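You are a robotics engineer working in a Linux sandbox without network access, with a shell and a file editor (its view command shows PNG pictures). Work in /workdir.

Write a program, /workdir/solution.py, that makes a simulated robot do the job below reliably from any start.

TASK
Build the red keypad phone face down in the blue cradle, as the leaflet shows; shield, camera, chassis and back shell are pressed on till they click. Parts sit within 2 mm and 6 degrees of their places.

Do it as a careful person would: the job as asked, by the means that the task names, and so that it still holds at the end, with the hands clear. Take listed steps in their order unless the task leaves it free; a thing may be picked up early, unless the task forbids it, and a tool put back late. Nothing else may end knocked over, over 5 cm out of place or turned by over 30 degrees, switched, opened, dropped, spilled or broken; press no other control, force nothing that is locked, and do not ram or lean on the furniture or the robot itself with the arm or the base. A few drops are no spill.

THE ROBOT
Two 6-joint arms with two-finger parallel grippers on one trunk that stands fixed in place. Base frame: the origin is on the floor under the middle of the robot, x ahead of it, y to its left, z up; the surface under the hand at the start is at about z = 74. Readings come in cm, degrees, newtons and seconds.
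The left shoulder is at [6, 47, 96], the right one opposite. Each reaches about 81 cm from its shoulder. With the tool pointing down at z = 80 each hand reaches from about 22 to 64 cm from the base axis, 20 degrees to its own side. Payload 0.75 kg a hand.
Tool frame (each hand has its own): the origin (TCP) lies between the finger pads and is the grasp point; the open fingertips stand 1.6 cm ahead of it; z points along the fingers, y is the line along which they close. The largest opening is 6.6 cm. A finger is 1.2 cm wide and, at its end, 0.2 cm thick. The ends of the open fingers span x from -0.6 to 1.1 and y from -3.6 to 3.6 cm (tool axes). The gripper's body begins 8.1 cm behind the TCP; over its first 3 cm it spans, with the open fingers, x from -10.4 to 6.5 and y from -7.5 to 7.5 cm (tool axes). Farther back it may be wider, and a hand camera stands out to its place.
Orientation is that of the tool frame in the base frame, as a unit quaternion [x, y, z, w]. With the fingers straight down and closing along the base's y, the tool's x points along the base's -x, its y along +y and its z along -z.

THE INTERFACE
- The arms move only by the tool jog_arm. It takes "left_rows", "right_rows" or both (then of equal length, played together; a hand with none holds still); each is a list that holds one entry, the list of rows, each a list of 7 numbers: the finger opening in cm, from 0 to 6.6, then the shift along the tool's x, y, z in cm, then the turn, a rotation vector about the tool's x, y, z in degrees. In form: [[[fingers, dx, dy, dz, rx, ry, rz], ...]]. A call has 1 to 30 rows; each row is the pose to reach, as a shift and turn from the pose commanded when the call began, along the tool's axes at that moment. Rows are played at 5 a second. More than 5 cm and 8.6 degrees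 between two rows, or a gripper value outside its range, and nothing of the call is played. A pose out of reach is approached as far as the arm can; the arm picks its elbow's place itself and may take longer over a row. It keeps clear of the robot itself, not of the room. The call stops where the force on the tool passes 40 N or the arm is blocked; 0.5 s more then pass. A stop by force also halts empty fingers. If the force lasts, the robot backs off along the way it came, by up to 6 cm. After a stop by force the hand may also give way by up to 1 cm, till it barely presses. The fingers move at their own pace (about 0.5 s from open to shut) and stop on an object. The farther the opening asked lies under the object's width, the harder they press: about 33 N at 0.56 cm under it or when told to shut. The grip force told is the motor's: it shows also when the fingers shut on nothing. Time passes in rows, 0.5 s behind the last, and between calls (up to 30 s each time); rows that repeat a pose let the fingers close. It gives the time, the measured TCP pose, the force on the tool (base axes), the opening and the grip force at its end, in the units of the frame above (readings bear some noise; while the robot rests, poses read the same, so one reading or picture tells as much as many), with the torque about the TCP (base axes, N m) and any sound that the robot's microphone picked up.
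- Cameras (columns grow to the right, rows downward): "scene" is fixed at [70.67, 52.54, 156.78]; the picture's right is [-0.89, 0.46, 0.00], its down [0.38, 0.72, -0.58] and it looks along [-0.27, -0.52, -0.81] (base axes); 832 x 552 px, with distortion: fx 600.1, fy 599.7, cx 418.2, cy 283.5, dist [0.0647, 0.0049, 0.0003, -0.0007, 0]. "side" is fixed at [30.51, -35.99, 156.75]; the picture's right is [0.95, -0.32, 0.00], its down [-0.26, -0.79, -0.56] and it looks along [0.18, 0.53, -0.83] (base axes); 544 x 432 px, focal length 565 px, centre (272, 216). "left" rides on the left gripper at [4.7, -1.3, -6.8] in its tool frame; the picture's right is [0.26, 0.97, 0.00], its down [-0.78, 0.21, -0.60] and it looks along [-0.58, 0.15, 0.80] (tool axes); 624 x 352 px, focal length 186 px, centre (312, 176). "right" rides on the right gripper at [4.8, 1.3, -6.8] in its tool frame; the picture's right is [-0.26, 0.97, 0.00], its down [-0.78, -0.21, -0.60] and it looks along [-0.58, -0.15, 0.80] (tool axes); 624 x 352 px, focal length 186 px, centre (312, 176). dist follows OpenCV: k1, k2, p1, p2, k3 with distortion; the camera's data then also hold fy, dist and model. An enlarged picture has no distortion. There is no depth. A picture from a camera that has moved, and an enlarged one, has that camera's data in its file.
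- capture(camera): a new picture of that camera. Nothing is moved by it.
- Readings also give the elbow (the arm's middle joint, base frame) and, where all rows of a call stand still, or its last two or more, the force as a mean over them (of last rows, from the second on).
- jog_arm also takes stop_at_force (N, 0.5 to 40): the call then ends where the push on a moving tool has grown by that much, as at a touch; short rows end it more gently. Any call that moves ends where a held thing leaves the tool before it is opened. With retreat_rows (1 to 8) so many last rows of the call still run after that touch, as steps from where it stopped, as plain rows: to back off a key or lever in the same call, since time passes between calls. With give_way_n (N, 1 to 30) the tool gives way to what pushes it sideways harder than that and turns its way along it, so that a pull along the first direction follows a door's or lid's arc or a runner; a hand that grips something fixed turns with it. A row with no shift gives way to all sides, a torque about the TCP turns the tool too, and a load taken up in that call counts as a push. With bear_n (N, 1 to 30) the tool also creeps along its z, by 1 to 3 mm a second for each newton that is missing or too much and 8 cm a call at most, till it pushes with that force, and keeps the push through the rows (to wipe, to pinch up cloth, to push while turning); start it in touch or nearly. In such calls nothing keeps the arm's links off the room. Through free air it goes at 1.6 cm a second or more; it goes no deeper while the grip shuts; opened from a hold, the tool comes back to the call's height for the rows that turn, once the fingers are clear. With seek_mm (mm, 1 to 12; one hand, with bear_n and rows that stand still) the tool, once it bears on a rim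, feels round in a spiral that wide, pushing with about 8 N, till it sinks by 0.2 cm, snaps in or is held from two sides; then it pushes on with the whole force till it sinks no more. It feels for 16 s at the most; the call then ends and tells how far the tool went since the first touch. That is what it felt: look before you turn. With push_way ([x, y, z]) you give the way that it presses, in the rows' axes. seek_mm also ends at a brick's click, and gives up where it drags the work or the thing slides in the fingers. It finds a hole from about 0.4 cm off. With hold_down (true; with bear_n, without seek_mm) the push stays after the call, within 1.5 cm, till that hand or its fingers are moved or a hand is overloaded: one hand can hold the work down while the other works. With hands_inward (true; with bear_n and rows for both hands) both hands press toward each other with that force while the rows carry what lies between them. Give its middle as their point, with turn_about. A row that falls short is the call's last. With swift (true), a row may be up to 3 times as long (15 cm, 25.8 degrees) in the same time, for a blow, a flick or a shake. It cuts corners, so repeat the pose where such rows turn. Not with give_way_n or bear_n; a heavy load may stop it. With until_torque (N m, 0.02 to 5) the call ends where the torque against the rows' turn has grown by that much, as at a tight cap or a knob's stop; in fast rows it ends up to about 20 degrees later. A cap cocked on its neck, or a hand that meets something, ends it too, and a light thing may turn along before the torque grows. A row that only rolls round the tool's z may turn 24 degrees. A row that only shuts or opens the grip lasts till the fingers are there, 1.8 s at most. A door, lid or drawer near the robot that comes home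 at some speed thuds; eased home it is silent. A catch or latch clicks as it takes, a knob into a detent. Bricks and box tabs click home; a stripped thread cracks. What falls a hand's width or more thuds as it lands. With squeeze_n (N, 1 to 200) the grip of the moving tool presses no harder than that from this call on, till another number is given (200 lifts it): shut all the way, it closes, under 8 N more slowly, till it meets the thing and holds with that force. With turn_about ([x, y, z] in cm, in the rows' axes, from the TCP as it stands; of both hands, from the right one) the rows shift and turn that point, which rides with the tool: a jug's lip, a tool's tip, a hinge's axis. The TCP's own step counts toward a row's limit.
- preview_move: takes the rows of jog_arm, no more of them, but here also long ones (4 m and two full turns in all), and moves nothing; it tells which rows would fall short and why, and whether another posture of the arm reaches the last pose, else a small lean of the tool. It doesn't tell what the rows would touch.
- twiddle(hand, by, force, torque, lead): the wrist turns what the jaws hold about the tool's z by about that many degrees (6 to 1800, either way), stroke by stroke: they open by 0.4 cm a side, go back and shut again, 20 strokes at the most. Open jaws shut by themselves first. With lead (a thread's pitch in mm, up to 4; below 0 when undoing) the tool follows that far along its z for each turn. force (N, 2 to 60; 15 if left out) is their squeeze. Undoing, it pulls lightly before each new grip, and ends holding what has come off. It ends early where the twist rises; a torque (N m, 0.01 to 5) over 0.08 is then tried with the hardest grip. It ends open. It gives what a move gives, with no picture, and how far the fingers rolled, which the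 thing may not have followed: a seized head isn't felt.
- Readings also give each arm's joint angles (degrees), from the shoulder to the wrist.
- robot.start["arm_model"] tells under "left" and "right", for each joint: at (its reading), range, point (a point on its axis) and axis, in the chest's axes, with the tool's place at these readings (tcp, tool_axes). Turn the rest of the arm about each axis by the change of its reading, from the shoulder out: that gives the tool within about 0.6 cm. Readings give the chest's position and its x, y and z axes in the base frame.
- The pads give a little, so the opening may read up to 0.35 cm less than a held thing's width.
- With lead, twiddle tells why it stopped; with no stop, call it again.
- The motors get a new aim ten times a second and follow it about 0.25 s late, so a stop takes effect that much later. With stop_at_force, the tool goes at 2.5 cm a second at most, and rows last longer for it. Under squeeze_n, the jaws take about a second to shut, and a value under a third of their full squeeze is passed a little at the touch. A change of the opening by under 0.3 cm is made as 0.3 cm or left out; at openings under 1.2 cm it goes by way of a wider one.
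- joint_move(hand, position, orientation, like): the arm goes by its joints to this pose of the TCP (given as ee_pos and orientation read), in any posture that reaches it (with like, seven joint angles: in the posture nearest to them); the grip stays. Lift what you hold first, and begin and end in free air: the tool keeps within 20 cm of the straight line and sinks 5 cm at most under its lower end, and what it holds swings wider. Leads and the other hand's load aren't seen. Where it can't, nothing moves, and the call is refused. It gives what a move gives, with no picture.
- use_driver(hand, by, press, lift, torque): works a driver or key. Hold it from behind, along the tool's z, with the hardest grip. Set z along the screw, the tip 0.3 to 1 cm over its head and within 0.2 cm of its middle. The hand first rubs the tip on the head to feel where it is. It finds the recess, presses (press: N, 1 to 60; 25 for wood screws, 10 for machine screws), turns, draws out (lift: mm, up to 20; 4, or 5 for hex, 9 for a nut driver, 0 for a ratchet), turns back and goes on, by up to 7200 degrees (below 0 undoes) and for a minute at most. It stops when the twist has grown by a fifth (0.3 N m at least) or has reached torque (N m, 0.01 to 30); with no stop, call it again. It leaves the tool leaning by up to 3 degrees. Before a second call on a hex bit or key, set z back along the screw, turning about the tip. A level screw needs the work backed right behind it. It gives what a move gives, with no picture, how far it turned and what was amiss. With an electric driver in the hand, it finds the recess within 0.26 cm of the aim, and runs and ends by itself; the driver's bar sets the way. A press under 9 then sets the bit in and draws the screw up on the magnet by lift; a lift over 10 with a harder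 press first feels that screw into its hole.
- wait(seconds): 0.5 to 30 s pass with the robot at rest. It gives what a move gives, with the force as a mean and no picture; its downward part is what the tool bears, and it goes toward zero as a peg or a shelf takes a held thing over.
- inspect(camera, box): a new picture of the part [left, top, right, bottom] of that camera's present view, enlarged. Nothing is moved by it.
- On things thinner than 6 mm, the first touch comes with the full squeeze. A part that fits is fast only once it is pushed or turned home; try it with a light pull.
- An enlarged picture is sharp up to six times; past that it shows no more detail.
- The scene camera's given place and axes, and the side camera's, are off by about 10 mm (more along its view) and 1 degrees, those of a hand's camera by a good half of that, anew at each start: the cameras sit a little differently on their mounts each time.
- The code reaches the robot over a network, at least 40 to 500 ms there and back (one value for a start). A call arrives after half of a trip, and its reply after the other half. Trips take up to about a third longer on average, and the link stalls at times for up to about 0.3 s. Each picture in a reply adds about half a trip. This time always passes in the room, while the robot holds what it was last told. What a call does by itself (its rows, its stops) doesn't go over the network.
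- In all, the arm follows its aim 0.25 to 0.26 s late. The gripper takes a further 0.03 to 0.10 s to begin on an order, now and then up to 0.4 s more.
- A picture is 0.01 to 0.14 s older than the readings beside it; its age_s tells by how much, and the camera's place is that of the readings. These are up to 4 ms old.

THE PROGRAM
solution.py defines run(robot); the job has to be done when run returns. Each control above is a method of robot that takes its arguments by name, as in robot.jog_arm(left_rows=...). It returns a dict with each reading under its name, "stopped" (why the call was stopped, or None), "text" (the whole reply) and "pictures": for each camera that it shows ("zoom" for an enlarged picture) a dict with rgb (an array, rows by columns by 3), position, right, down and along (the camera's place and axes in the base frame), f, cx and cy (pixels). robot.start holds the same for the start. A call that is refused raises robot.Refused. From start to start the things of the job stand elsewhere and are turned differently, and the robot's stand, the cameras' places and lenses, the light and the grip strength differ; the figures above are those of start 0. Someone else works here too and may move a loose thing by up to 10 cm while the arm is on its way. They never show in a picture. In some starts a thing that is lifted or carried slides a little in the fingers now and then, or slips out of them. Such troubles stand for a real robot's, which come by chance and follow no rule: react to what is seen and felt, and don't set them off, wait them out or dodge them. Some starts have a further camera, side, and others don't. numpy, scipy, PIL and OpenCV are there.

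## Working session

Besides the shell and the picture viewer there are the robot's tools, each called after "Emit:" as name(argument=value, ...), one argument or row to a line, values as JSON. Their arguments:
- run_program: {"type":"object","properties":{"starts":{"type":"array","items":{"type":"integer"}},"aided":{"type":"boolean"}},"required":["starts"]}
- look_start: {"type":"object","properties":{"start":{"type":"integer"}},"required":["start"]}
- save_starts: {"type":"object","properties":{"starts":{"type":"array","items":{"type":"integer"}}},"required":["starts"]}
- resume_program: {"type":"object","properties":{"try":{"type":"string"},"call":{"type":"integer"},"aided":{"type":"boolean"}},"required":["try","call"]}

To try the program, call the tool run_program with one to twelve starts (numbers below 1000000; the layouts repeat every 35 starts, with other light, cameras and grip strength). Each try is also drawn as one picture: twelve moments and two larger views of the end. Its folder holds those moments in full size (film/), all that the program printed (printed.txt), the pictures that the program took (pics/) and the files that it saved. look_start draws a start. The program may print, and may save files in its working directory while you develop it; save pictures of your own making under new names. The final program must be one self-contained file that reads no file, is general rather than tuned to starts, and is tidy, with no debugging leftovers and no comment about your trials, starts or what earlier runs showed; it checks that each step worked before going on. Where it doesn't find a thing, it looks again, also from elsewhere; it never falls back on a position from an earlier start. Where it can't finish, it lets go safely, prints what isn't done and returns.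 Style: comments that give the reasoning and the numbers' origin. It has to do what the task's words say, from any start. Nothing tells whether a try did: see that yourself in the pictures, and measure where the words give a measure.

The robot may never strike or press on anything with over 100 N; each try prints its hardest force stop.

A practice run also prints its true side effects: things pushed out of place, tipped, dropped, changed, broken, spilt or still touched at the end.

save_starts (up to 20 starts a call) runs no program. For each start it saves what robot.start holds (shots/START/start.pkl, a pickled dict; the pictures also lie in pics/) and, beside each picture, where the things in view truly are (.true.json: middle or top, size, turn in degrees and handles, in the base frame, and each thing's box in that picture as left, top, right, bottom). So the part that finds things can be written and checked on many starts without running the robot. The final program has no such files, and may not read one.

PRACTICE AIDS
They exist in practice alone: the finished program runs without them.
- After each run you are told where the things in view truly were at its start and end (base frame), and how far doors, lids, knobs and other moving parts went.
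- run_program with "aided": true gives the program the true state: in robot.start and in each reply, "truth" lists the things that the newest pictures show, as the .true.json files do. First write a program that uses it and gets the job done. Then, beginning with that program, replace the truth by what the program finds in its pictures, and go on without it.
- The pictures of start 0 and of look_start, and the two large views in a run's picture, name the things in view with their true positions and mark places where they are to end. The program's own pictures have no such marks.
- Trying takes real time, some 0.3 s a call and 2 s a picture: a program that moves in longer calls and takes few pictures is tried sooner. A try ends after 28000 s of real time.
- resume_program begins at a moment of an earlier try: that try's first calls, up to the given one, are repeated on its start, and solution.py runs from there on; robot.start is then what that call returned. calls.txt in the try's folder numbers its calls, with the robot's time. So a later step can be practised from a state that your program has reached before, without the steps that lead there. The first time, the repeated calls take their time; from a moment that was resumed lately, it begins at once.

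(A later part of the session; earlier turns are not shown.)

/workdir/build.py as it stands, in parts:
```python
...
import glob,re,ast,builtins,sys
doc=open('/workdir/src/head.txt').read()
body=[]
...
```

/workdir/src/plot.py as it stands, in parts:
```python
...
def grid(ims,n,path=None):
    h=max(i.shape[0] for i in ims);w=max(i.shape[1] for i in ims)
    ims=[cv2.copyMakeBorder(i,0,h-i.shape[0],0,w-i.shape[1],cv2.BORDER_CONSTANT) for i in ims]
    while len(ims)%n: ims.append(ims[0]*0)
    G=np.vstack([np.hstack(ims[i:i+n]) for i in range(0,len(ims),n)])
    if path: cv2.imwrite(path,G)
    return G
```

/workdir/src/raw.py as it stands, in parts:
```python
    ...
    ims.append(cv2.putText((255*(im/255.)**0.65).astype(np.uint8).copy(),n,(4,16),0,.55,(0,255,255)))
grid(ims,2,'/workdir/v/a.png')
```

Emit:
run_program(
  starts=[701,1406,2107,2808,3509,4212,4915,5616,6321,7024,7729,8434],
)

```text
start 701: the program ran to its end; ended at 1386 s after 1018 calls; force stops 0; side effects: none; picture: runs/045_start701/film.png
truly, at the start (base frame, cm): front housing middle [53.0, 7.0, 75.6], turned -90.0 degrees; display module middle [40.5, 23.8, 75.3], turned -90.0 degrees; rubber keypad middle [40.5, 7.0, 75.4], turned -90.0 degrees; earpiece capsule middle [44.1, 13.3, 74.6], turned -106.0 degrees; blue microphone middle [41.7, -22.4, 74.6], turned -83.0 degrees; green main board middle [53.0, -13.0, 75.3], turned -90.0 degrees; brass buzzer motor middle [43.7, -15.2, 74.6], turned -91.0 degrees; round loudspeaker middle [55.2, 24.2, 74.7], turned -97.0 degrees; white torch lamp middle [44.5, 16.7, 74.7], turned -96.0 degrees; yellow battery middle [40.5, -27.2, 75.4], turned -90.0 degrees; processor shield middle [40.2, -16.4, 75.3],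 turned -106.0 degrees; camera module middle [51.9, -27.6, 74.9], turned -89.0 degrees; grey chassis middle [53.0, 16.0, 75.7], turned -90.0 degrees; red back shell middle [53.0, -22.0, 75.5], turned -90.0 degrees; stage clip middle [40.3, -41.0, 75.8], turned -90.0 degrees; microscope column middle [57.0, -39.8, 83.3], turned -90.0 degrees
truly, at the end (base frame, cm): front housing middle [46.5, -3.0, 75.9], turned -90.0 degrees; display module middle [48.5, -3.0, 75.8], turned -90.0 degrees; rubber keypad middle [43.6, -3.0, 75.7], turned -90.0 degrees; earpiece capsule middle [51.8, -3.0, 75.8], turned -90.0 degrees; blue microphone middle [40.9, -3.0, 75.8], turned -90.0 degrees; green main board middle [46.6, -3.0, 76.2], turned -90.0 degrees; brass buzzer motor middle [41.9, -4.3, 76.3], turned -94.0 degrees; round loudspeaker middle [42.2, -3.0, 77.0], turned -138.0 degrees; white torch lamp middle [51.2, -1.4, 77.0], turned -40.0 degrees; yellow battery middle [46.9, -3.1, 77.0], turned -90.0 degrees; processor shield middle [43.8, -3.0, 76.3], turned -90.0 degrees; camera module middle [51.4, -3.0, 76.6], turned -89.0 degrees; grey chassis middle [46.5, -3.0, 76.3], turned -90.0 degrees; red back shell middle [46.5, -3.0, 77.1], turned -90.0 degrees; stage clip middle [40.3, -41.0, 75.8], turned -90.0 degrees; stage clip middle [40.3, -46.5, 75.8], turned -90.0 degrees

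start 1406: the program ran to its end; ended at 1665 s after 1056 calls; force stops 0; side effects: none; picture: runs/045_start1406/film.png
truly, at the start (base frame, cm): front housing middle [58.0, 12.0, 75.6], turned -90.0 degrees; display module middle [45.5, 28.8, 75.3], turned -90.0 degrees; rubber keypad middle [45.5, 12.0, 75.4], turned -90.0 degrees; earpiece capsule middle [45.8, 22.5, 75.3], turned -106.0 degrees; blue microphone middle [49.4, -8.0, 74.6], turned -111.0 degrees; green main board middle [58.0, -8.0, 75.3], turned -90.0 degrees; brass buzzer motor middle [46.7, -5.2, 74.6], turned -87.0 degrees; round loudspeaker middle [56.0, 28.8, 75.4], turned -90.0 degrees; white torch lamp middle [48.9, 19.0, 74.7], turned -104.0 degrees; yellow battery middle [46.6, -22.3, 75.4], turned -97.0 degrees; processor shield middle [49.0, -12.7, 74.6], turned -90.0 degrees; camera module middle [60.2, -25.0, 74.9], turned -102.0 degrees; grey chassis middle [58.0, 21.0, 75.7], turned -90.0 degrees; red back shell middle [58.2, -16.9, 75.5], turned -92.0 degrees; stage clip middle [45.3, -36.0, 75.8], turned -90.0 degrees; microscope column middle [62.0, -34.8, 83.3], turned -90.0 degrees
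truly, at the end (base frame, cm): front housing middle [51.5, 2.0, 75.9], turned -90.0 degrees; display module middle [53.5, 2.0, 75.8], turned -90.0 degrees; rubber keypad middle [48.6, 2.0, 75.7], turned -90.0 degrees; earpiece capsule middle [56.8, 2.0, 75.8], turned -90.0 degrees; blue microphone middle [45.9, 2.0, 75.8], turned -90.0 degrees; green main board middle [51.5, 2.0, 76.2], turned -90.0 degrees; brass buzzer motor middle [46.8, 0.7, 76.3], turned -83.0 degrees; round loudspeaker middle [47.2, 2.0, 77.0], turned -106.0 degrees; yellow battery middle [51.9, 2.0, 77.0], turned -90.0 degrees; processor shield middle [48.7, 2.0, 76.3], turned -89.0 degrees; camera module middle [56.3, 2.0, 76.6], turned -90.0 degrees; grey chassis middle [51.5, 2.0, 76.3], turned -90.0 degrees; red back shell middle [51.5, 2.0, 77.1], turned -90.0 degrees; stage clip middle [45.3, -41.5, 75.8], turned -90.0 degrees; stage clip middle [45.3, -36.0, 75.8], turned -90.0 degrees; stage plate middle [45.5, -50.0, 74.9], turned -90.0 degrees

start 2107: the program ran to its end; ended at 1769 s after 1307 calls; force stops 0; side effects: none; picture: runs/045_start2107/film.png
truly, at the start (base frame, cm): front housing middle [58.0, 12.0, 75.6], turned -90.0 degrees; display module middle [45.5, 28.8, 75.3], turned -90.0 degrees; rubber keypad middle [45.5, 12.0, 75.4], turned -90.0 degrees; earpiece capsule middle [49.3, 18.4, 74.6], turned -64.0 degrees; blue microphone middle [44.9, -17.9, 74.6], turned -103.0 degrees; green main board middle [58.0, -8.0, 75.3], turned -90.0 degrees; brass buzzer motor middle [43.9, -8.3, 74.6], turned -92.0 degrees; round loudspeaker middle [57.6, 27.5, 74.7], turned -74.0 degrees; white torch lamp middle [45.5, 18.0, 75.4],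 turned -90.0 degrees; yellow battery middle [44.7, -22.2, 75.4], turned -95.0 degrees; processor shield middle [48.4, -14.8, 74.6], turned -99.0 degrees; camera module middle [52.0, -24.0, 74.9], turned -75.0 degrees; grey chassis middle [58.0, 21.0, 75.7], turned -90.0 degrees; red back shell middle [58.0, -17.0, 75.5], turned -90.0 degrees; stage clip middle [45.3, -36.0, 75.8], turned -90.0 degrees
truly, at the end (base frame, cm): front housing middle [51.5, 2.0, 75.9], turned -90.0 degrees; display module middle [53.5, 2.0, 75.8], turned -90.0 degrees; rubber keypad middle [48.6, 2.0, 75.7], turned -90.0 degrees; earpiece capsule middle [56.8, 2.0, 75.8], turned -90.0 degrees; green main board middle [51.5, 2.0, 76.2], turned -90.0 degrees; round loudspeaker middle [47.1, 1.7, 77.1], turned -11.0 degrees; white torch lamp middle [58.8, 2.9, 76.0], turned 87.0 degrees; yellow battery middle [51.9, 1.8, 77.1], turned -89.0 degrees; processor shield middle [48.7, 2.0, 76.3], turned -90.0 degrees; camera module middle [56.3, 2.0, 76.6], turned -91.0 degrees; grey chassis middle [51.5, 2.0, 76.3], turned -90.0 degrees; red back shell middle [51.4, 2.1, 77.1], turned -90.0 degrees; stage clip middle [45.3, -41.5, 75.8], turned -90.0 degrees; stage clip middle [45.3, -36.0, 75.8], turned -90.0 degrees; stage plate middle [45.5, -50.0, 74.9], turned -90.0 degrees; teal back cover middle [48.8, 55.5, 76.3], turned -90.0 degrees

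start 2808: the program ran to its end; ended at 958 s after 819 calls; force stops 0; side effects: none; picture: runs/045_start2808/film.png
truly, at the start (base frame, cm): front housing middle [53.0, 17.0, 75.6], turned -90.0 degrees; display module middle [40.5, 33.8, 75.3], turned -90.0 degrees; rubber keypad middle [40.5, 17.0, 75.4], turned -90.0 degrees; earpiece capsule middle [42.5, 27.2, 74.6], turned -96.0 degrees; blue microphone middle [40.1, -12.6, 74.6], turned -79.0 degrees; green main board middle [53.0, -3.0, 75.3], turned -90.0 degrees; brass buzzer motor middle [44.9, -4.7, 74.6], turned -75.0 degrees; round loudspeaker middle [52.8, 33.9, 75.0], turned -92.0 degrees; white torch lamp middle [39.5, 25.5, 74.7], turned -82.0 degrees; yellow battery middle [40.5, -17.2, 75.4], turned -90.0 degrees; processor shield middle [41.5, -6.1, 75.0], turned -91.0 degrees; camera module middle [50.4, -20.3, 75.1], turned -87.0 degrees; grey chassis middle [53.0, 26.0, 75.7], turned -90.0 degrees; red back shell middle [53.0, -12.0, 75.5], turned -90.0 degrees; stage clip middle [40.3, -31.0, 75.8], turned -90.0 degrees; microscope column middle [57.0, -29.8, 83.3], turned -90.0 degrees
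truly, at the end (base frame, cm): front housing middle [46.5, 7.0, 75.9], turned -90.0 degrees; display module middle [48.5, 7.0, 75.8], turned -90.0 degrees; rubber keypad middle [43.6, 7.0, 75.7], turned -90.0 degrees; blue microphone middle [40.8, 7.0, 75.8], turned -90.0 degrees; green main board middle [46.5, 7.0, 76.2], turned -90.0 degrees; brass buzzer motor middle [44.9, -4.7, 74.6], turned -75.0 degrees; round loudspeaker middle [52.8, 33.9, 75.0], turned -92.0 degrees; white torch lamp middle [39.5, 25.5, 74.7], turned -82.0 degrees; yellow battery middle [40.5, -17.2, 75.4], turned -90.0 degrees; processor shield middle [47.6, 12.8, 74.4], turned 175.0 degrees; camera module middle [50.4, -20.3, 75.1], turned -87.0 degrees; grey chassis middle [53.0, 26.0, 75.7], turned -90.0 degrees; red back shell middle [53.0, -12.0, 75.5], turned -90.0 degrees; stage clip middle [40.3, -36.5, 75.8], turned -90.0 degrees; stage plate middle [40.5, -45.0, 74.9], turned -90.0 degrees; stage clip middle [40.3, -31.0, 75.8], turned -90.0 degrees
Not finished: the shield is nowhere to be seen. Not fitted: shield, camera, buzzer, chassis, loudspeaker, lamp, battery, shell.

start 3509: the program ran to its end; ended at 1313 s after 1063 calls; force stops 0; side effects: none; picture: runs/045_start3509/film.png
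truly, at the start (base frame, cm): front housing middle [58.0, 17.0, 75.6], turned -90.0 degrees; display module middle [45.5, 33.8, 75.3], turned -90.0 degrees; rubber keypad middle [45.5, 17.0, 75.4], turned -90.0 degrees; earpiece capsule middle [48.8, 25.8, 74.6], turned -100.0 degrees; blue microphone middle [48.8, -12.1, 74.6], turned -87.0 degrees; green main board middle [58.0, -3.0, 75.3], turned -90.0 degrees; brass buzzer motor middle [44.3, -2.7, 74.6], turned -93.0 degrees; round loudspeaker middle [61.4, 33.2, 74.7], turned -120.0 degrees; white torch lamp middle [44.8, 25.7, 74.7], turned -81.0 degrees; yellow battery middle [45.1, -17.3, 75.4], turned -81.0 degrees; processor shield middle [49.0, -7.9, 74.6], turned -91.0 degrees; camera module middle [50.9, -18.2, 74.9], turned -124.0 degrees; grey chassis middle [58.0, 26.0, 75.7], turned -90.0 degrees; red back shell middle [58.0, -12.0, 75.5], turned -90.0 degrees; stage clip middle [45.3, -31.0, 75.8], turned -90.0 degrees; keypad phone leaflet middle [77.4, 13.8, 87.3], turned -88.0 degrees
truly, at the end (base frame, cm): front housing middle [51.5, 7.0, 75.9], turned -90.0 degrees; display module middle [53.5, 7.0, 75.8], turned -90.0 degrees; rubber keypad middle [48.6, 7.0, 75.7], turned -90.0 degrees; earpiece capsule middle [56.8, 7.0, 75.8], turned -90.0 degrees; blue microphone middle [45.9, 7.0, 75.8], turned -90.0 degrees; green main board middle [51.5, 7.0, 76.2], turned -90.0 degrees; brass buzzer motor middle [46.9, 5.7, 76.3], turned -75.0 degrees; round loudspeaker middle [47.2, 7.0, 77.0], turned 119.0 degrees; white torch lamp middle [56.2, 8.6, 77.0], turned -100.0 degrees; yellow battery middle [51.9, 7.0, 77.0], turned -90.0 degrees; processor shield middle [48.7, 7.0, 76.3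], turned -89.0 degrees; camera module middle [56.3, 7.0, 76.6], turned -90.0 degrees; grey chassis middle [51.5, 7.0, 76.3], turned -90.0 degrees; red back shell middle [51.5, 7.0, 77.1], turned -90.0 degrees; stage clip middle [45.3, -36.5, 75.8], turned -90.0 degrees; stage plate middle [45.5, -45.0, 74.9], turned -90.0 degrees

start 4212: the program ran to its end; ended at 1307 s after 997 calls; force stops 0; side effects: none; picture: runs/045_start4212/film.png
truly, at the start (base frame, cm): front housing middle [58.3, 11.9, 75.6], turned -87.0 degrees; display module middle [45.5, 28.8, 75.3], turned -90.0 degrees; rubber keypad middle [45.5, 12.0, 75.4], turned -90.0 degrees; earpiece capsule middle [51.8, 27.9, 74.6], turned -103.0 degrees; blue microphone middle [48.3, -17.2, 74.6], turned -76.0 degrees; green main board middle [58.0, -8.0, 75.3], turned -90.0 degrees; brass buzzer motor middle [45.4, -4.9, 74.6], turned -99.0 degrees; round loudspeaker middle [56.8, 27.1, 74.7], turned -83.0 degrees; white torch lamp middle [46.5, 19.4, 74.7], turned -87.0 degrees; yellow battery middle [45.5, -22.2, 75.4], turned -90.0 degrees; processor shield middle [45.5, -11.3, 75.3], turned -90.0 degrees; camera module middle [55.1, -22.7, 74.9], turned -115.0 degrees; grey chassis middle [58.0, 21.0, 75.7], turned -90.0 degrees; red back shell middle [58.0, -17.0, 75.5], turned -90.0 degrees
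truly, at the end (base frame, cm): front housing middle [51.5, 2.0, 75.9], turned -90.0 degrees; display module middle [53.5, 2.1, 75.8], turned -90.0 degrees; rubber keypad middle [48.6, 2.0, 75.7], turned -90.0 degrees; blue microphone middle [45.8, 2.0, 75.8], turned -90.0 degrees; green main board middle [51.5, 2.0, 76.2], turned -90.0 degrees; brass buzzer motor middle [46.8, 0.7, 76.3], turned 161.0 degrees; round loudspeaker middle [47.2, 2.1, 77.0], turned 157.0 degrees; yellow battery middle [51.9, 2.1, 77.0], turned -90.0 degrees; processor shield middle [48.7, 2.0, 76.3], turned -90.0 degrees; camera module middle [56.3, 2.1, 76.6], turned -87.0 degrees; grey chassis middle [51.5, 2.0, 76.3], turned -90.0 degrees; red back shell middle [51.5, 2.0, 77.1], turned -90.0 degrees; stage clip middle [45.3, -41.5, 75.8], turned -90.0 degrees; stage clip middle [45.3, -36.0, 75.8], turned -90.0 degrees; stage plate middle [45.5, -50.0, 74.9], turned -90.0 degrees; teal back cover middle [48.8, 55.5, 76.3], turned -90.0 degrees

start 4915: the program ran to its end; ended at 1595 s after 1123 calls; force stops 0; side effects: none; picture: runs/045_start4915/film.png
truly, at the start (base frame, cm): front housing middle [53.0, 17.0, 75.6], turned -90.0 degrees; display module middle [40.5, 33.8, 75.3], turned -90.0 degrees; rubber keypad middle [40.5, 17.0, 75.4], turned -90.0 degrees; earpiece capsule middle [43.5, 26.9, 74.6], turned -92.0 degrees; blue microphone middle [40.8, -12.3, 75.0], turned -103.0 degrees; green main board middle [52.7, -3.1, 75.3], turned -87.0 degrees; brass buzzer motor middle [41.0, -2.3, 74.6], turned -107.0 degrees; round loudspeaker middle [55.6, 32.1, 74.7], turned -103.0 degrees; white torch lamp middle [40.5, 23.0, 75.4],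 turned -90.0 degrees; yellow battery middle [39.7, -17.1, 75.4], turned -88.0 degrees; processor shield middle [40.5, -6.3, 75.3], turned -90.0 degrees; camera module middle [45.7, -20.6, 74.9], turned -92.0 degrees; grey chassis middle [53.0, 26.0, 75.7], turned -90.0 degrees; red back shell middle [53.0, -12.0, 75.5], turned -90.0 degrees; stage clip middle [40.3, -31.0, 75.8], turned -90.0 degrees; microscope column middle [57.0, -29.8, 83.3], turned -90.0 degrees
truly, at the end (base frame, cm): front housing middle [46.5, 7.0, 75.9], turned -90.0 degrees; display module middle [48.5, 7.0, 75.8], turned -90.0 degrees; rubber keypad middle [43.6, 7.0, 75.7], turned -90.0 degrees; earpiece capsule middle [51.8, 7.0, 75.8], turned -90.0 degrees; green main board middle [46.5, 7.0, 76.2], turned -90.0 degrees; round loudspeaker middle [42.2, 7.0, 77.0], turned 0.0 degrees; white torch lamp middle [51.2, 8.6, 77.0], turned -147.0 degrees; yellow battery middle [46.9, 7.0, 77.0], turned -90.0 degrees; processor shield middle [43.7, 7.0, 76.3], turned -90.0 degrees; grey chassis middle [46.5, 7.0, 76.3], turned -90.0 degrees; red back shell middle [46.5, 7.0, 77.1], turned -90.0 degrees; stage clip middle [40.3, -36.5, 75.8], turned -90.0 degrees; stage plate middle [40.5, -45.0, 74.9], turned -90.0 degrees; stage clip middle [40.3, -31.0, 75.8], turned -90.0 degrees; height spacer middle [49.2, -47.2, 76.5], turned -90.0 degrees; teal back cover middle [43.8, 60.5, 76.3], turned -90.0 degrees

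start 5616: the program ran to its end; ended at 1294 s after 1091 calls; force stops 0; side effects: none; picture: runs/045_start5616/film.png
truly, at the start (base frame, cm): front housing middle [53.0, 22.0, 75.6], turned -90.0 degrees; display module middle [40.5, 39.0, 75.3], turned -87.0 degrees; rubber keypad middle [40.7, 21.7, 75.4], turned -94.0 degrees; earpiece capsule middle [39.4, 32.2, 74.8], turned -87.0 degrees; blue microphone middle [39.0, -5.8, 74.6], turned -80.0 degrees; green main board middle [53.0, 2.0, 75.3], turned -90.0 degrees; brass buzzer motor middle [40.1, 4.4, 75.0], turned -69.0 degrees; round loudspeaker middle [54.7, 38.1, 74.7], turned -91.0 degrees; white torch lamp middle [44.4, 29.7, 74.7], turned -92.0 degrees; yellow battery middle [41.7, -11.9, 75.4], turned -89.0 degrees; processor shield middle [41.7, -1.5, 75.0], turned -92.0 degrees; camera module middle [56.0, -12.5, 74.9], turned -97.0 degrees; grey chassis middle [53.0, 31.0, 75.7], turned -90.0 degrees; red back shell middle [53.0, -7.0, 75.5], turned -90.0 degrees; teal back cover middle [43.8, 65.5, 76.3], turned -90.0 degrees; stage clip middle [40.3, -26.0, 75.8], turned -90.0 degrees
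truly, at the end (base frame, cm): front housing middle [46.5, 12.0, 75.9], turned -90.0 degrees; display module middle [48.5, 12.0, 75.8], turned -90.0 degrees; rubber keypad middle [43.6, 12.0, 75.7], turned -90.0 degrees; blue microphone middle [40.9, 12.0, 75.8], turned 90.0 degrees; green main board middle [46.5, 12.0, 76.2], turned -90.0 degrees; round loudspeaker middle [42.2, 12.0, 77.0], turned -150.0 degrees; white torch lamp middle [51.2, 13.6, 77.0], turned -170.0 degrees; yellow battery middle [46.9, 12.0, 77.0], turned -90.0 degrees; processor shield middle [43.7, 12.0, 76.3], turned -90.0 degrees; camera module middle [51.3, 12.0, 76.6], turned -91.0 degrees; grey chassis middle [46.5, 12.0, 76.3], turned -90.0 degrees; red back shell middle [46.5, 12.0, 77.1], turned -90.0 degrees; stage plate middle [40.5, -40.0, 74.9], turned -90.0 degrees; stage clip middle [40.3, -31.5, 75.8], turned -90.0 degrees; stage clip middle [40.3, -26.0, 75.8], turned -90.0 degrees; height spacer middle [49.2, -42.2, 76.5], turned -90.0 degrees

start 6321: the program ran to its end; ended at 2174 s after 1636 calls; force stops 0; side effects: none; picture: runs/045_start6321/film.png
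truly, at the start (base frame, cm): front housing middle [58.0, 22.0, 75.6], turned -90.0 degrees; display module middle [45.5, 38.8, 75.3], turned -90.0 degrees; rubber keypad middle [45.5, 22.0, 75.4], turned -90.0 degrees; earpiece capsule middle [49.1, 29.1, 74.6], turned -88.0 degrees; blue microphone middle [44.4, -5.9, 74.6], turned -88.0 degrees; green main board middle [57.8, 2.0, 75.3], turned -90.0 degrees; brass buzzer motor middle [48.1, 5.0, 74.6], turned -88.0 degrees; round loudspeaker middle [52.0, 37.9, 74.7], turned -100.0 degrees; white torch lamp middle [45.5, 28.0, 75.4], turned -90.0 degrees; yellow battery middle [45.5, -12.2, 75.4], turned -90.0 degrees; processor shield middle [46.8, -0.6, 75.0], turned -74.0 degrees; camera module middle [52.9, -14.1, 75.0], turned -106.0 degrees; grey chassis middle [58.0, 31.0, 75.7], turned -90.0 degrees; red back shell middle [57.8, -6.8, 75.5], turned -92.0 degrees; microscope base middle [53.5, -56.0, 76.5], turned -90.0 degrees; stage plate middle [45.5, -40.0, 74.9], turned -90.0 degrees
truly, at the end (base frame, cm): front housing middle [51.5, 11.9, 75.9], turned -90.0 degrees; display module middle [53.6, 11.9, 75.8], turned -90.0 degrees; rubber keypad middle [48.7, 12.0, 75.7], turned -90.0 degrees; earpiece capsule middle [56.9, 11.9, 75.8], turned -90.0 degrees; green main board middle [51.5, 11.9, 76.2], turned -90.0 degrees; round loudspeaker middle [47.2, 12.0, 77.0], turned -158.0 degrees; white torch lamp middle [56.2, 13.6, 77.0], turned 31.0 degrees; yellow battery middle [52.0, 11.9, 77.0], turned -90.0 degrees; processor shield middle [48.7, 11.9, 76.3], turned -90.0 degrees; grey chassis middle [51.5, 11.9, 76.3], turned -90.0 degrees; red back shell middle [51.5, 11.9, 77.1], turned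 -90.0 degrees; stage plate middle [45.5, -40.0, 74.9], turned -90.0 degrees; stage clip middle [45.3, -31.5, 75.8], turned -90.0 degrees; stage clip middle [45.3, -26.0, 75.8], turned -90.0 degrees; height spacer middle [54.2, -42.2, 76.5], turned -90.0 degrees; microscope base middle [53.5, -56.0, 76.5], turned -90.0 degrees

start 7024: the program ran to its end; ended at 1585 s after 966 calls; force stops 0; side effects: none; picture: runs/045_start7024/film.png
truly, at the start (base frame, cm): front housing middle [53.0, 17.0, 75.6], turned -90.0 degrees; display module middle [40.8, 33.5, 75.3], turned -89.0 degrees; rubber keypad middle [40.5, 17.0, 75.4], turned -90.0 degrees; earpiece capsule middle [43.6, 26.4, 74.6], turned -106.0 degrees; blue microphone middle [41.3, -11.0, 74.6], turned -81.0 degrees; green main board middle [53.0, -3.0, 75.3], turned -90.0 degrees; brass buzzer motor middle [43.9, -5.2, 74.6], turned -99.0 degrees; round loudspeaker middle [55.2, 31.7, 74.7], turned -111.0 degrees; white torch lamp middle [44.0, 22.5, 74.7], turned -84.0 degrees; yellow battery middle [39.4, -17.0, 75.4], turned -89.0 degrees; processor shield middle [39.4, -6.2, 75.0], turned -89.0 degrees; camera module middle [55.4, -20.0, 74.9], turned -81.0 degrees; grey chassis middle [53.0, 26.0, 75.7], turned -90.0 degrees; red back shell middle [53.3, -12.0, 75.5], turned -89.0 degrees; stage clip middle [40.3, -31.0, 75.8], turned -90.0 degrees; microscope column middle [57.0, -29.8, 83.3], turned -90.0 degrees
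truly, at the end (base frame, cm): front housing middle [46.5, 7.0, 75.9], turned -90.0 degrees; display module middle [48.5, 7.1, 75.8], turned -90.0 degrees; rubber keypad middle [43.6, 7.0, 75.7], turned -90.0 degrees; green main board middle [46.5, 7.0, 76.2], turned -90.0 degrees; brass buzzer motor middle [41.8, 5.8, 76.3], turned 161.0 degrees; round loudspeaker middle [42.2, 7.0, 77.0], turned -151.0 degrees; yellow battery middle [46.9, 7.1, 77.0], turned -90.0 degrees; processor shield middle [43.7, 7.0, 76.3], turned -90.0 degrees; camera module middle [51.3, 7.0, 76.6], turned -90.0 degrees; grey chassis middle [46.5, 7.0, 76.3], turned -90.0 degrees; red back shell middle [46.5, 7.0, 77.1], turned -90.0 degrees; stage clip middle [40.3, -36.5, 75.8], turned -90.0 degrees; stage plate middle [40.5, -45.0, 74.9], turned -90.0 degrees; stage clip middle [40.3, -31.0, 75.8], turned -90.0 degrees; height spacer middle [49.2, -47.2, 76.5], turned -90.0 degrees; teal back cover middle [43.8, 60.5, 76.3], turned -90.0 degrees

start 7729: the program ran to its end; ended at 1254 s after 1058 calls; force stops 0; side effects: none; picture: runs/045_start7729/film.png
truly, at the start (base frame, cm): front housing middle [53.0, 17.0, 75.6], turned -90.0 degrees; display module middle [40.5, 33.8, 75.3], turned -90.0 degrees; rubber keypad middle [40.5, 17.0, 75.4], turned -90.0 degrees; earpiece capsule middle [50.8, 32.2, 74.6], turned -77.0 degrees; blue microphone middle [44.0, -9.9, 74.6], turned -108.0 degrees; green main board middle [53.0, -3.0, 75.3], turned -90.0 degrees; brass buzzer motor middle [40.4, -3.4, 74.6], turned -87.0 degrees; round loudspeaker middle [54.7, 33.3, 74.7], turned -68.0 degrees; white torch lamp middle [41.4, 28.0, 75.0], turned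 -75.0 degrees; yellow battery middle [40.5, -17.2, 75.4], turned -91.0 degrees; processor shield middle [44.2, -3.1, 74.6], turned -80.0 degrees; camera module middle [47.9, -19.6, 74.9], turned -103.0 degrees; grey chassis middle [53.0, 26.0, 75.7], turned -90.0 degrees; red back shell middle [53.0, -12.0, 75.5], turned -90.0 degrees; stage clip middle [40.3, -31.0, 75.8], turned -90.0 degrees; microscope column middle [57.0, -29.8, 83.3], turned -90.0 degrees
truly, at the end (base frame, cm): front housing middle [46.5, 7.0, 75.9], turned -90.0 degrees; display module middle [48.5, 6.9, 75.8], turned -90.0 degrees; rubber keypad middle [43.6, 6.9, 75.7], turned -90.0 degrees; green main board middle [46.5, 6.9, 76.2], turned -90.0 degrees; round loudspeaker middle [42.2, 6.9, 77.0], turned 13.0 degrees; yellow battery middle [46.9, 7.0, 77.0], turned -90.0 degrees; processor shield middle [43.7, 6.9, 76.3], turned -90.0 degrees; grey chassis middle [46.5, 7.0, 76.3], turned -90.0 degrees; red back shell middle [46.5, 7.0, 77.1], turned -90.0 degrees; stage clip middle [40.3, -36.5, 75.8], turned -90.0 degrees; stage plate middle [40.5, -45.0, 74.9], turned -90.0 degrees; stage clip middle [40.3, -31.0, 75.8], turned -90.0 degrees; height spacer middle [49.2, -47.2, 76.5], turned -90.0 degrees; teal back cover middle [43.8, 60.5, 76.3], turned -90.0 degrees; smartphone frame middle [43.8, 60.5, 76.0], turned -90.0 degrees; microscope column middle [57.0, -29.8, 83.3], turned -90.0 degrees

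start 8434: the program ran to its end; ended at 1363 s after 869 calls; force stops 0; side effects: none; picture: runs/045_start8434/film.png
truly, at the start (base frame, cm): front housing middle [53.0, 12.0, 75.6], turned -90.0 degrees; display module middle [40.5, 28.8, 75.3], turned -90.0 degrees; rubber keypad middle [40.5, 12.0, 75.4], turned -90.0 degrees; earpiece capsule middle [43.3, 17.1, 74.6], turned -89.0 degrees; blue microphone middle [39.3, -14.5, 74.6], turned -86.0 degrees; green main board middle [53.0, -8.0, 75.3], turned -90.0 degrees; brass buzzer motor middle [44.2, -8.1, 74.6], turned -100.0 degrees; round loudspeaker middle [49.7, 28.7, 75.2], turned -80.0 degrees; white torch lamp middle [43.9, 20.9, 74.7], turned -78.0 degrees; yellow battery middle [40.5, -22.2, 75.4], turned -90.0 degrees; processor shield middle [44.1, -12.2, 74.6], turned -96.0 degrees; camera module middle [55.8, -24.9, 74.9], turned -53.0 degrees; grey chassis middle [53.1, 20.9, 75.7], turned -88.0 degrees; red back shell middle [53.0, -17.0, 75.5], turned -90.0 degrees; stage clip middle [40.3, -36.0, 75.8], turned -90.0 degrees; microscope column middle [57.0, -34.8, 83.3], turned -90.0 degrees
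truly, at the end (base frame, cm): front housing middle [46.5, 2.0, 75.9], turned -90.0 degrees; display module middle [48.5, 2.1, 75.8], turned -90.0 degrees; rubber keypad middle [43.6, 2.0, 75.7], turned -90.0 degrees; green main board middle [46.5, 2.0, 76.2], turned -90.0 degrees; round loudspeaker middle [42.2, 2.0, 77.0], turned 45.0 degrees; yellow battery middle [46.9, 2.0, 77.0], turned -90.0 degrees; processor shield middle [43.7, 2.0, 76.3], turned -90.0 degrees; grey chassis middle [46.5, 2.0, 76.3], turned -90.0 degrees; red back shell middle [46.5, 2.0, 77.1], turned -90.0 degrees; stage clip middle [40.3, -41.5, 75.8], turned -90.0 degrees; stage clip middle [40.3, -36.0, 75.8], turned -90.0 degrees; stage plate middle [40.5, -50.0, 74.9], turned -90.0 degrees; teal back cover middle [43.8, 55.5, 76.3], turned -90.0 degrees; smartphone frame middle [43.8, 55.5, 76.0], turned -90.0 degrees; height spacer middle [49.2, -52.2, 76.5], turned -90.0 degrees; microscope column middle [57.0, -34.8, 83.3], turned -90.0 degrees
```

```bash
cd /workdir; ls runs/045_start2808/pics | wc -l; ls runs/045_start2808/pics | tail -5; ls runs/045_start2808/film; awk '{print $4}' runs/045_start2808/calls.txt | cut -c1 | tr -d '\n' | tail -c 420; echo; ls runs/045_start2107/pics | wc -l; ls runs/045_start2107/pics | tail -3; awk '{print $4}' runs/045_start2107/calls.txt | cut -c1 | tr -d '\n' | tail -c 520
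```

```text
738
870_right.png
871_zoom.json
871_zoom.png
872_zoom.json
872_zoom.png
00_0s.png
01_42s.png
02_82s.png
03_124s.png
04_177s.png
05_246s.png
06_304s.png
07_419s.png
08_579s.png
09_717s.png
10_839s.png
11_958s.png
jjjjjjjjjcijwjjwcijjcijcijjjjjwjcijcijcijjjcijjjjjjjjwjjwcijjjjjcijcijjjjjjjjwjcijjcijcijjjjwjjwjcijjjcijcijjjjjjjwjcijcijcijjcijjjjjjjjjwjjwcijccicicicicijjcijcijjjjjjjwjcijcijcijjcijjjjjjjwjjwcijjjcijcijjjjjjjjwjcijjcijcijjjjjjjwjjwjcijcijcijjjjjjjjwjcijjwjjjciiijciiiijciiiijciijciiijcijciiijcijciiiijciiijcjcijcjciiijcjciiijjjjciijcijciiiijciiijciiiijciiiijjjciijciijcijciiijcijciiijcjcjcjciiijcjciijjjcijcijcijciijj
870
997_right.png
998_zoom.json
998_zoom.png
cijcijjcijjjjjjjjwjjwcijjcijjjjjjjjjjjwcijcijcijjjjjjjwjcijjcijcijjjcijjjjjwjjwcijjcijcijjjjjwjcijcijcijjcijjjjjjjjjjjjjjjjwjjwcijjjcijcijjjjjjwjcijcijcijjcijjjjjjjjjjjjjjjjcijcijjcijjjjjjjjjjjcijjjjjjjjjcijcijjcijjjjjjjjjjjcijjjjjjjjjjjjcijjjjjjjjjjjjjcijcijjjjjjjjjjjjjjcijjjjjjjjjjjcijwjjwcijjjjcijcijjjjjwjcijcijcijjjcijjjjjjcijjcijcijjjjjjwjjwjcijcijcijjjjjjjjjwjcijcijcijjjjjcijjjjjjjcijwjjwcijccicicicijjjcijcijjjjjwjcijcijcijjjcijjjjwjjwcijjjjcijcijjjjjjjjjjjwjcijcijcijjjcijjjjjjjjjwjjwcijjcijjjjjjjjjjjwcijccij
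```

View /workdir/runs/045_start2808/film.png

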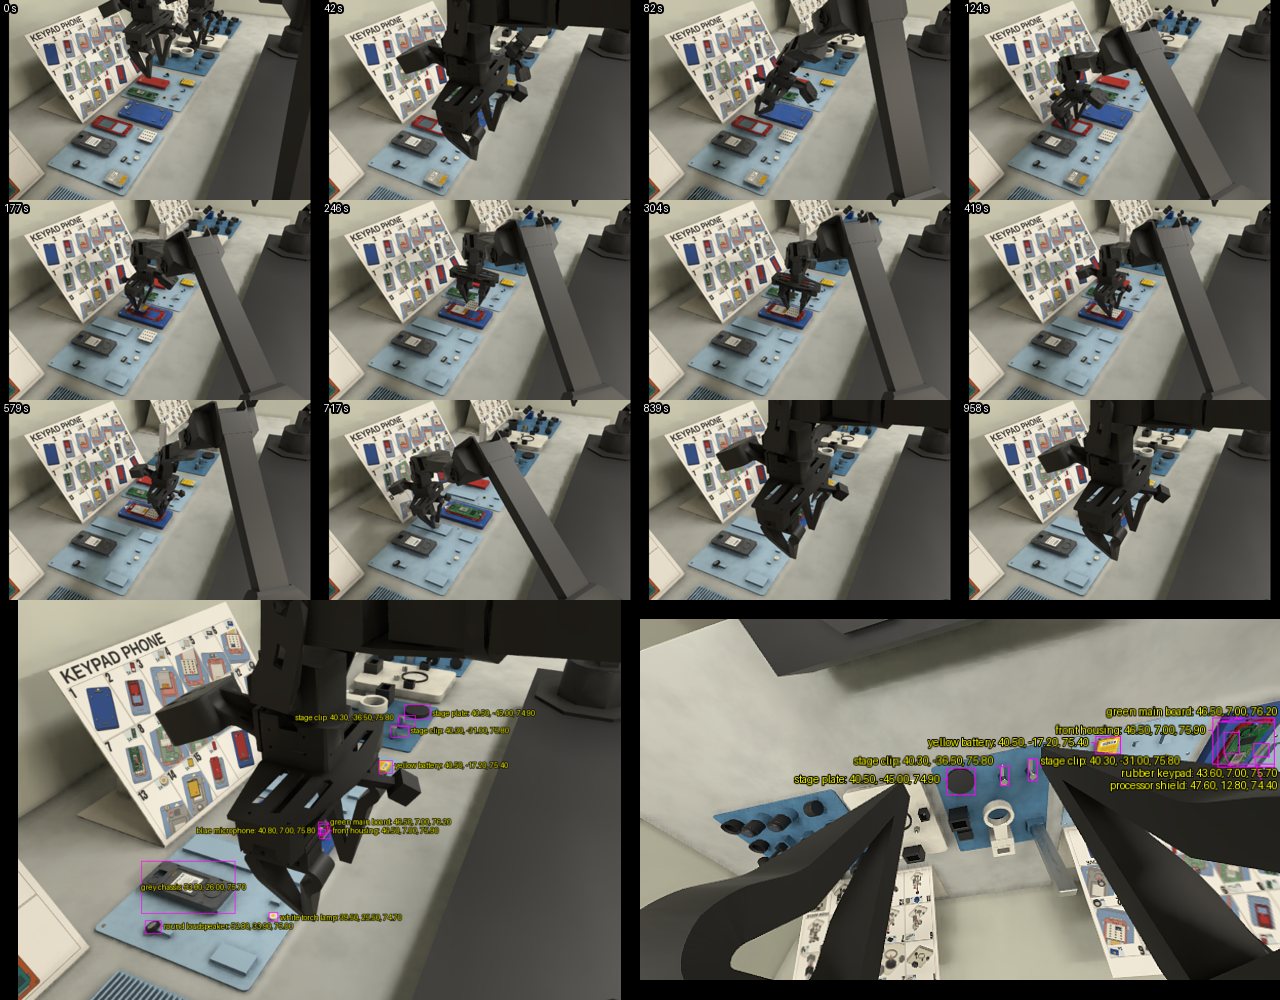

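```bash
cd /workdir; ls runs/045_start2808/pics/*.png | xargs -n1 basename | sed 's/.png//; s/_left/L/; s/_right/R/; s/_zoom/z/' | tr '\n' ' ' | tail -c 900; echo; grep -n "" runs/045_start2808/calls.txt | sed -n '645,690p' | awk '{printf "%s %s %s; ", $1,$2,$4}'; cat runs/045_start2808/pics/871_zoom.json; cat src/plot.py | head -30
```

```text
510R 511z 522R 523z 526R 527z 530R 531z 541R 542z 547L 548z 550L 551z 561L 562z 564L 565z 567L 568z 571L 572z 587L 588z 590L 591L 592z 593L 594z 595L 596z 597L 598z 599L 600z 603R 604z 606R 607z 618R 619z 621R 622z 624R 625z 628R 629z 641R 643z 647L 648z 650L 651z 662L 663z 667L 668z 670L 671z 684L 685z 687L 688z 690L 691z 703L 704z 711L 712z 713z 714z 716L 717z 718z 719z 720z 722L 723z 724z 725z 726z 728L 729z 730z 733L 734z 735z 736z 738L 739z 741L 742z 743z 744z 746L 747z 749L 750z 751z 752z 753z 755L 756z 757z 758z 760L 762L 763z 765L 768L 769z 770z 771z 773L 775L 776z 777z 778z 783R 784z 785z 787R 788z 790R 791z 792z 793z 794z 797R 798z 799z 800z 802R 803z 804z 805z 806z 808R 809z 810z 811z 812z 816L 817z 818z 820L 821z 822z 824L 825z 827L 828z 829z 830z 833L 834z 836L 837z 838z 839z 841L 843L 845L 847L 848z 849z 850z 852L 854L 855z 856z 861R 862z 864R 865z 867R 868z 870R 871z 872z 
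645:645 716.9 jog_arm; 646:646 717.9 jog_arm; 647:647 718.9 jog_arm; 648:648 720.1 jog_arm; 649:649 721.3 jog_arm; 650:650 722.6 jog_arm; 651:651 724.4 wait; 652:652 726.0 jog_arm; 653:653 726.1 capture; 654:654 726.2 inspect; 655:655 730.2 jog_arm; 656:656 731.3 jog_arm; 657:657 732.4 wait; 658:658 734.4 jog_arm; 659:659 735.2 joint_move; 660:660 736.5 jog_arm; 661:661 736.6 capture; 662:662 737.0 inspect; 663:663 737.6 inspect; 664:664 738.1 inspect; 665:665 741.4 jog_arm; 666:666 741.5 capture; 667:667 741.9 inspect; 668:668 742.5 inspect; 669:669 743.5 inspect; 670:670 744.3 inspect; 671:671 746.6 jog_arm; 672:672 746.7 capture; 673:673 747.1 inspect; 674:674 747.6 inspect; 675:675 748.2 inspect; 676:676 748.7 inspect; 677:677 751.6 jog_arm; 678:678 751.7 capture; 679:679 752.1 inspect; 680:680 752.6 inspect; 681:681 755.6 jog_arm; 682:682 755.7 capture; 683:683 756.1 inspect; 684:684 756.6 inspect; 685:685 757.2 inspect; 686:686 760.1 jog_arm; 687:687 760.2 capture; 688:688 760.5 inspect; 689:689 763.2 jog_arm; 690:690 763.3 capture; {"position": [45.99, 8.77, 89.82], "right": [0.4964, -0.8576, -0.1343], "down": [-0.8466, -0.5124, 0.1435], "along": [-0.1919, 0.0425, -0.9805], "f": 1116.5, "cx": 240.0, "cy": 710.0, "age_s": 0.026}import cv2,numpy as np
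COL=[(255,0,0),(0,140,0),(0,0,255),(200,0,200),(0,150,200),(120,120,0),(0,0,0),(128,128,128)]*4
def panel(curves,title='',W=420,H=300,dots=True):
    im=np.full((H,W,3),255,np.uint8)
    X=np.concatenate([np.asarray(c[0],float) for c in curves]);Y=np.concatenate([np.asarray(c[1],float) for c in curves])
    x0,x1,y0,y1=np.nanmin(X),np.nanmax(X)+1e-9,np.nanmin(Y),np.nanmax(Y)+1e-9
    f=lambda x,y:(int(45+(x-x0)/(x1-x0)*(W-55)),int(H-20-(y-y0)/(y1-y0)*(H-40)))
    def ticks(a,b):
        s=10**np.floor(np.log10((b-a)/3)); s*=[m for m in (1,2,5,10) if (b-a)/(s*m)<=8][0]
        return np.arange(np.ceil(a/s)*s,b,s)
    for t in ticks(x0,x1): cv2.line(im,f(t,y0),f(t,y1),(225,225,225)); cv2.putText(im,f'{t:.3g}',(f(t,y0)[0]-8,H-5),0,0.35,(0,0,0))
    for t in ticks(y0,y1): cv2.line(im,f(x0,t),f(x1,t),(225,225,225)); cv2.putText(im,f'{t:.3g}',(2,f(x0,t)[1]+3),0,0.35,(0,0,0))
    for c,col in zip(curves,COL):
        P=[f(x,y) for x,y in zip(c[0],c[1])]
        if len(c)<3: cv2.polylines(im,[np.array(P)],False,col,1,cv2.LINE_AA)
        if dots:
            for p in P: cv2.circle(im,p,2,col,-1)
    cv2.putText(im,title,(50,14),0,0.5,(0,0,0)); return im
def grid(ims,n,path=None):
    h=max(i.shape[0] for i in ims);w=max(i.shape[1] for i in ims)
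    ims=[cv2.copyMakeBorder(i,0,h-i.shape[0],0,w-i.shape[1],cv2.BORDER_CONSTANT) for i in ims]
    while len(ims)%n: ims.append(ims[0]*0)
    G=np.vstack([np.hstack(ims[i:i+n]) for i in range(0,len(ims),n)])
    if path: cv2.imwrite(path,G)
    return G
```

```bash
cd /workdir; cat > src/pv.py <<'EOF'
# pv.py RUN N.. : sheet of a try's own pictures -> v/a.png
import sys,cv2,glob; sys.path.insert(0,'/workdir/src')
from plot import grid
ims=[]
for n in sys.argv[2:]:
    f=glob.glob(f'/workdir/runs/{sys.argv[1]}/pics/{int(n):03}_*.png')[0]
    ims.append(cv2.putText(cv2.resize(cv2.imread(f),(468,264),interpolation=cv2.INTER_AREA),n,(4,16),0,.55,(0,255,255)))
grid(ims,3,'/workdir/v/a.png')
EOF
python3 src/pv.py 045_start2808 668 671 685 688 691 703 704 711 712 713 714 716
```

```text
(no output)
```

View /workdir/v/a.png

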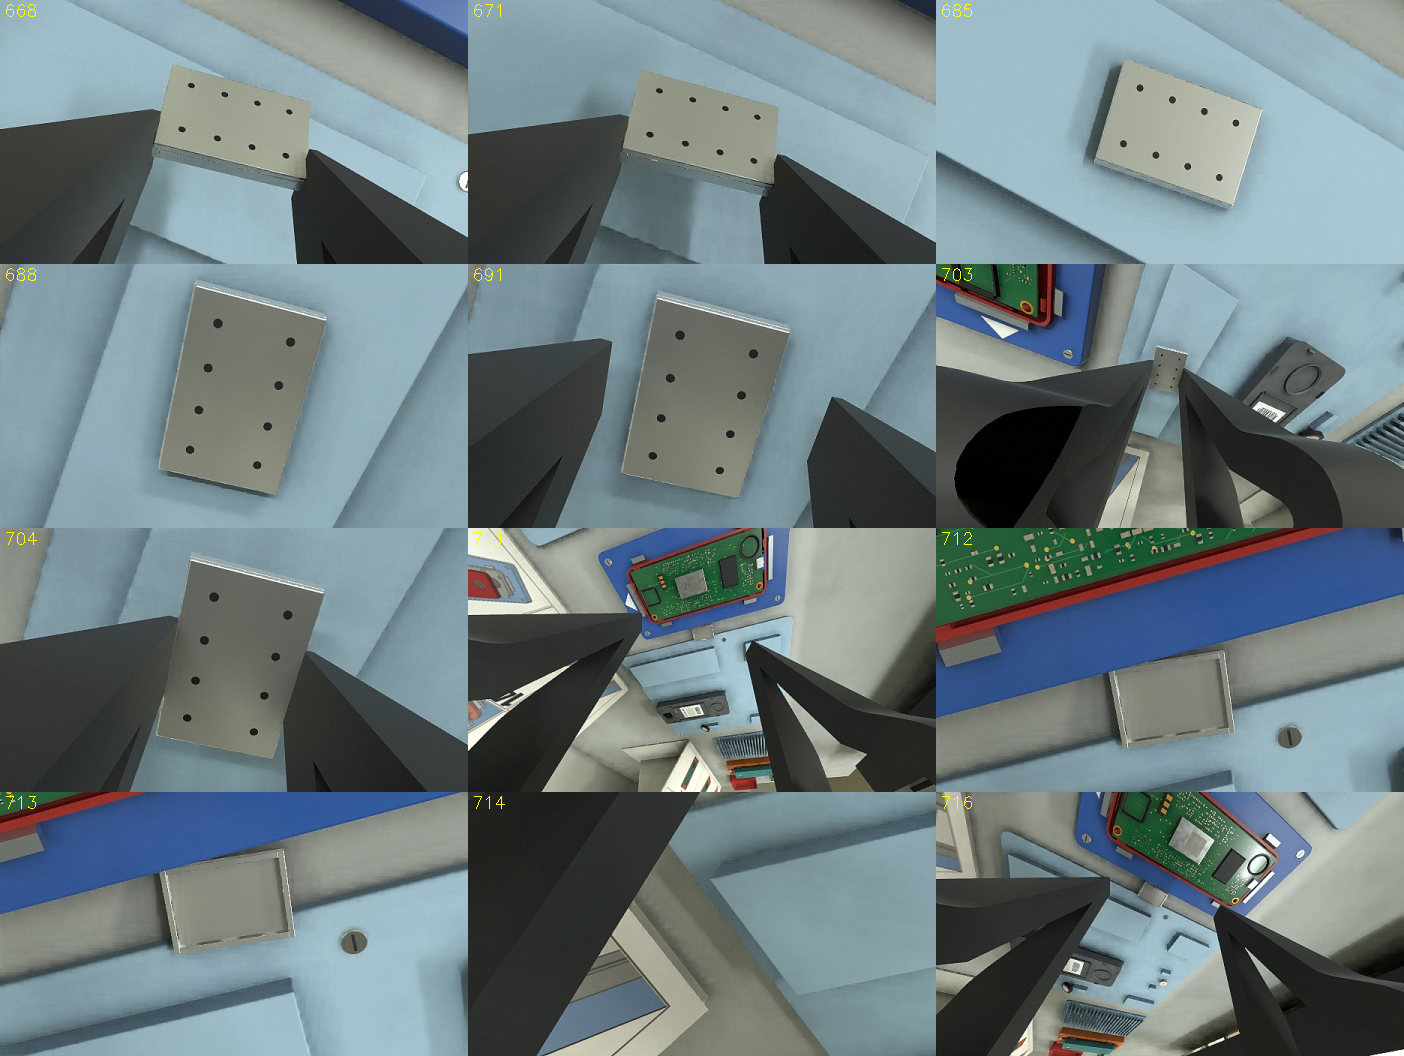

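```bash
cd /workdir; ls runs/045_start2107/pics/*.png | xargs -n1 basename | sed 's/.png//; s/_left/L/; s/_right/R/; s/_zoom/z/' | sort -n | tr '\n' ' ' | tail -c 420
```

```text
1172L 1173z 1180L 1181z 1185L 1186z 1188L 1189z 1201L 1202z 1204L 1205z 1207L 1208z 1220L 1221z 1223L 1224z 1226L 1227z 1233L 1234z 1242L 1243z 1250L 1251z 1253L 1254L 1255z 1256L 1257z 1258L 1259z 1260L 1261z 1265R 1266z 1268R 1269z 1277R 1278z 1280R 1281z 1283R 1284z 1288R 1289z 1298R 1299z 1304L 1305z 1308L 1309z 1323L 1324z 1326L 1327z 1329L 1330z 1334L 1335z 1349L 1350z 1353L 1354z 1367L 1368z 1370L 1371L 1372z 
```

```bash
cd /workdir; python3 src/pv.py 045_start2107 1253 1255 1309 1323 1324 1327 1330 1334 1335 1349 1350 1370
```

```text
(no output)
```

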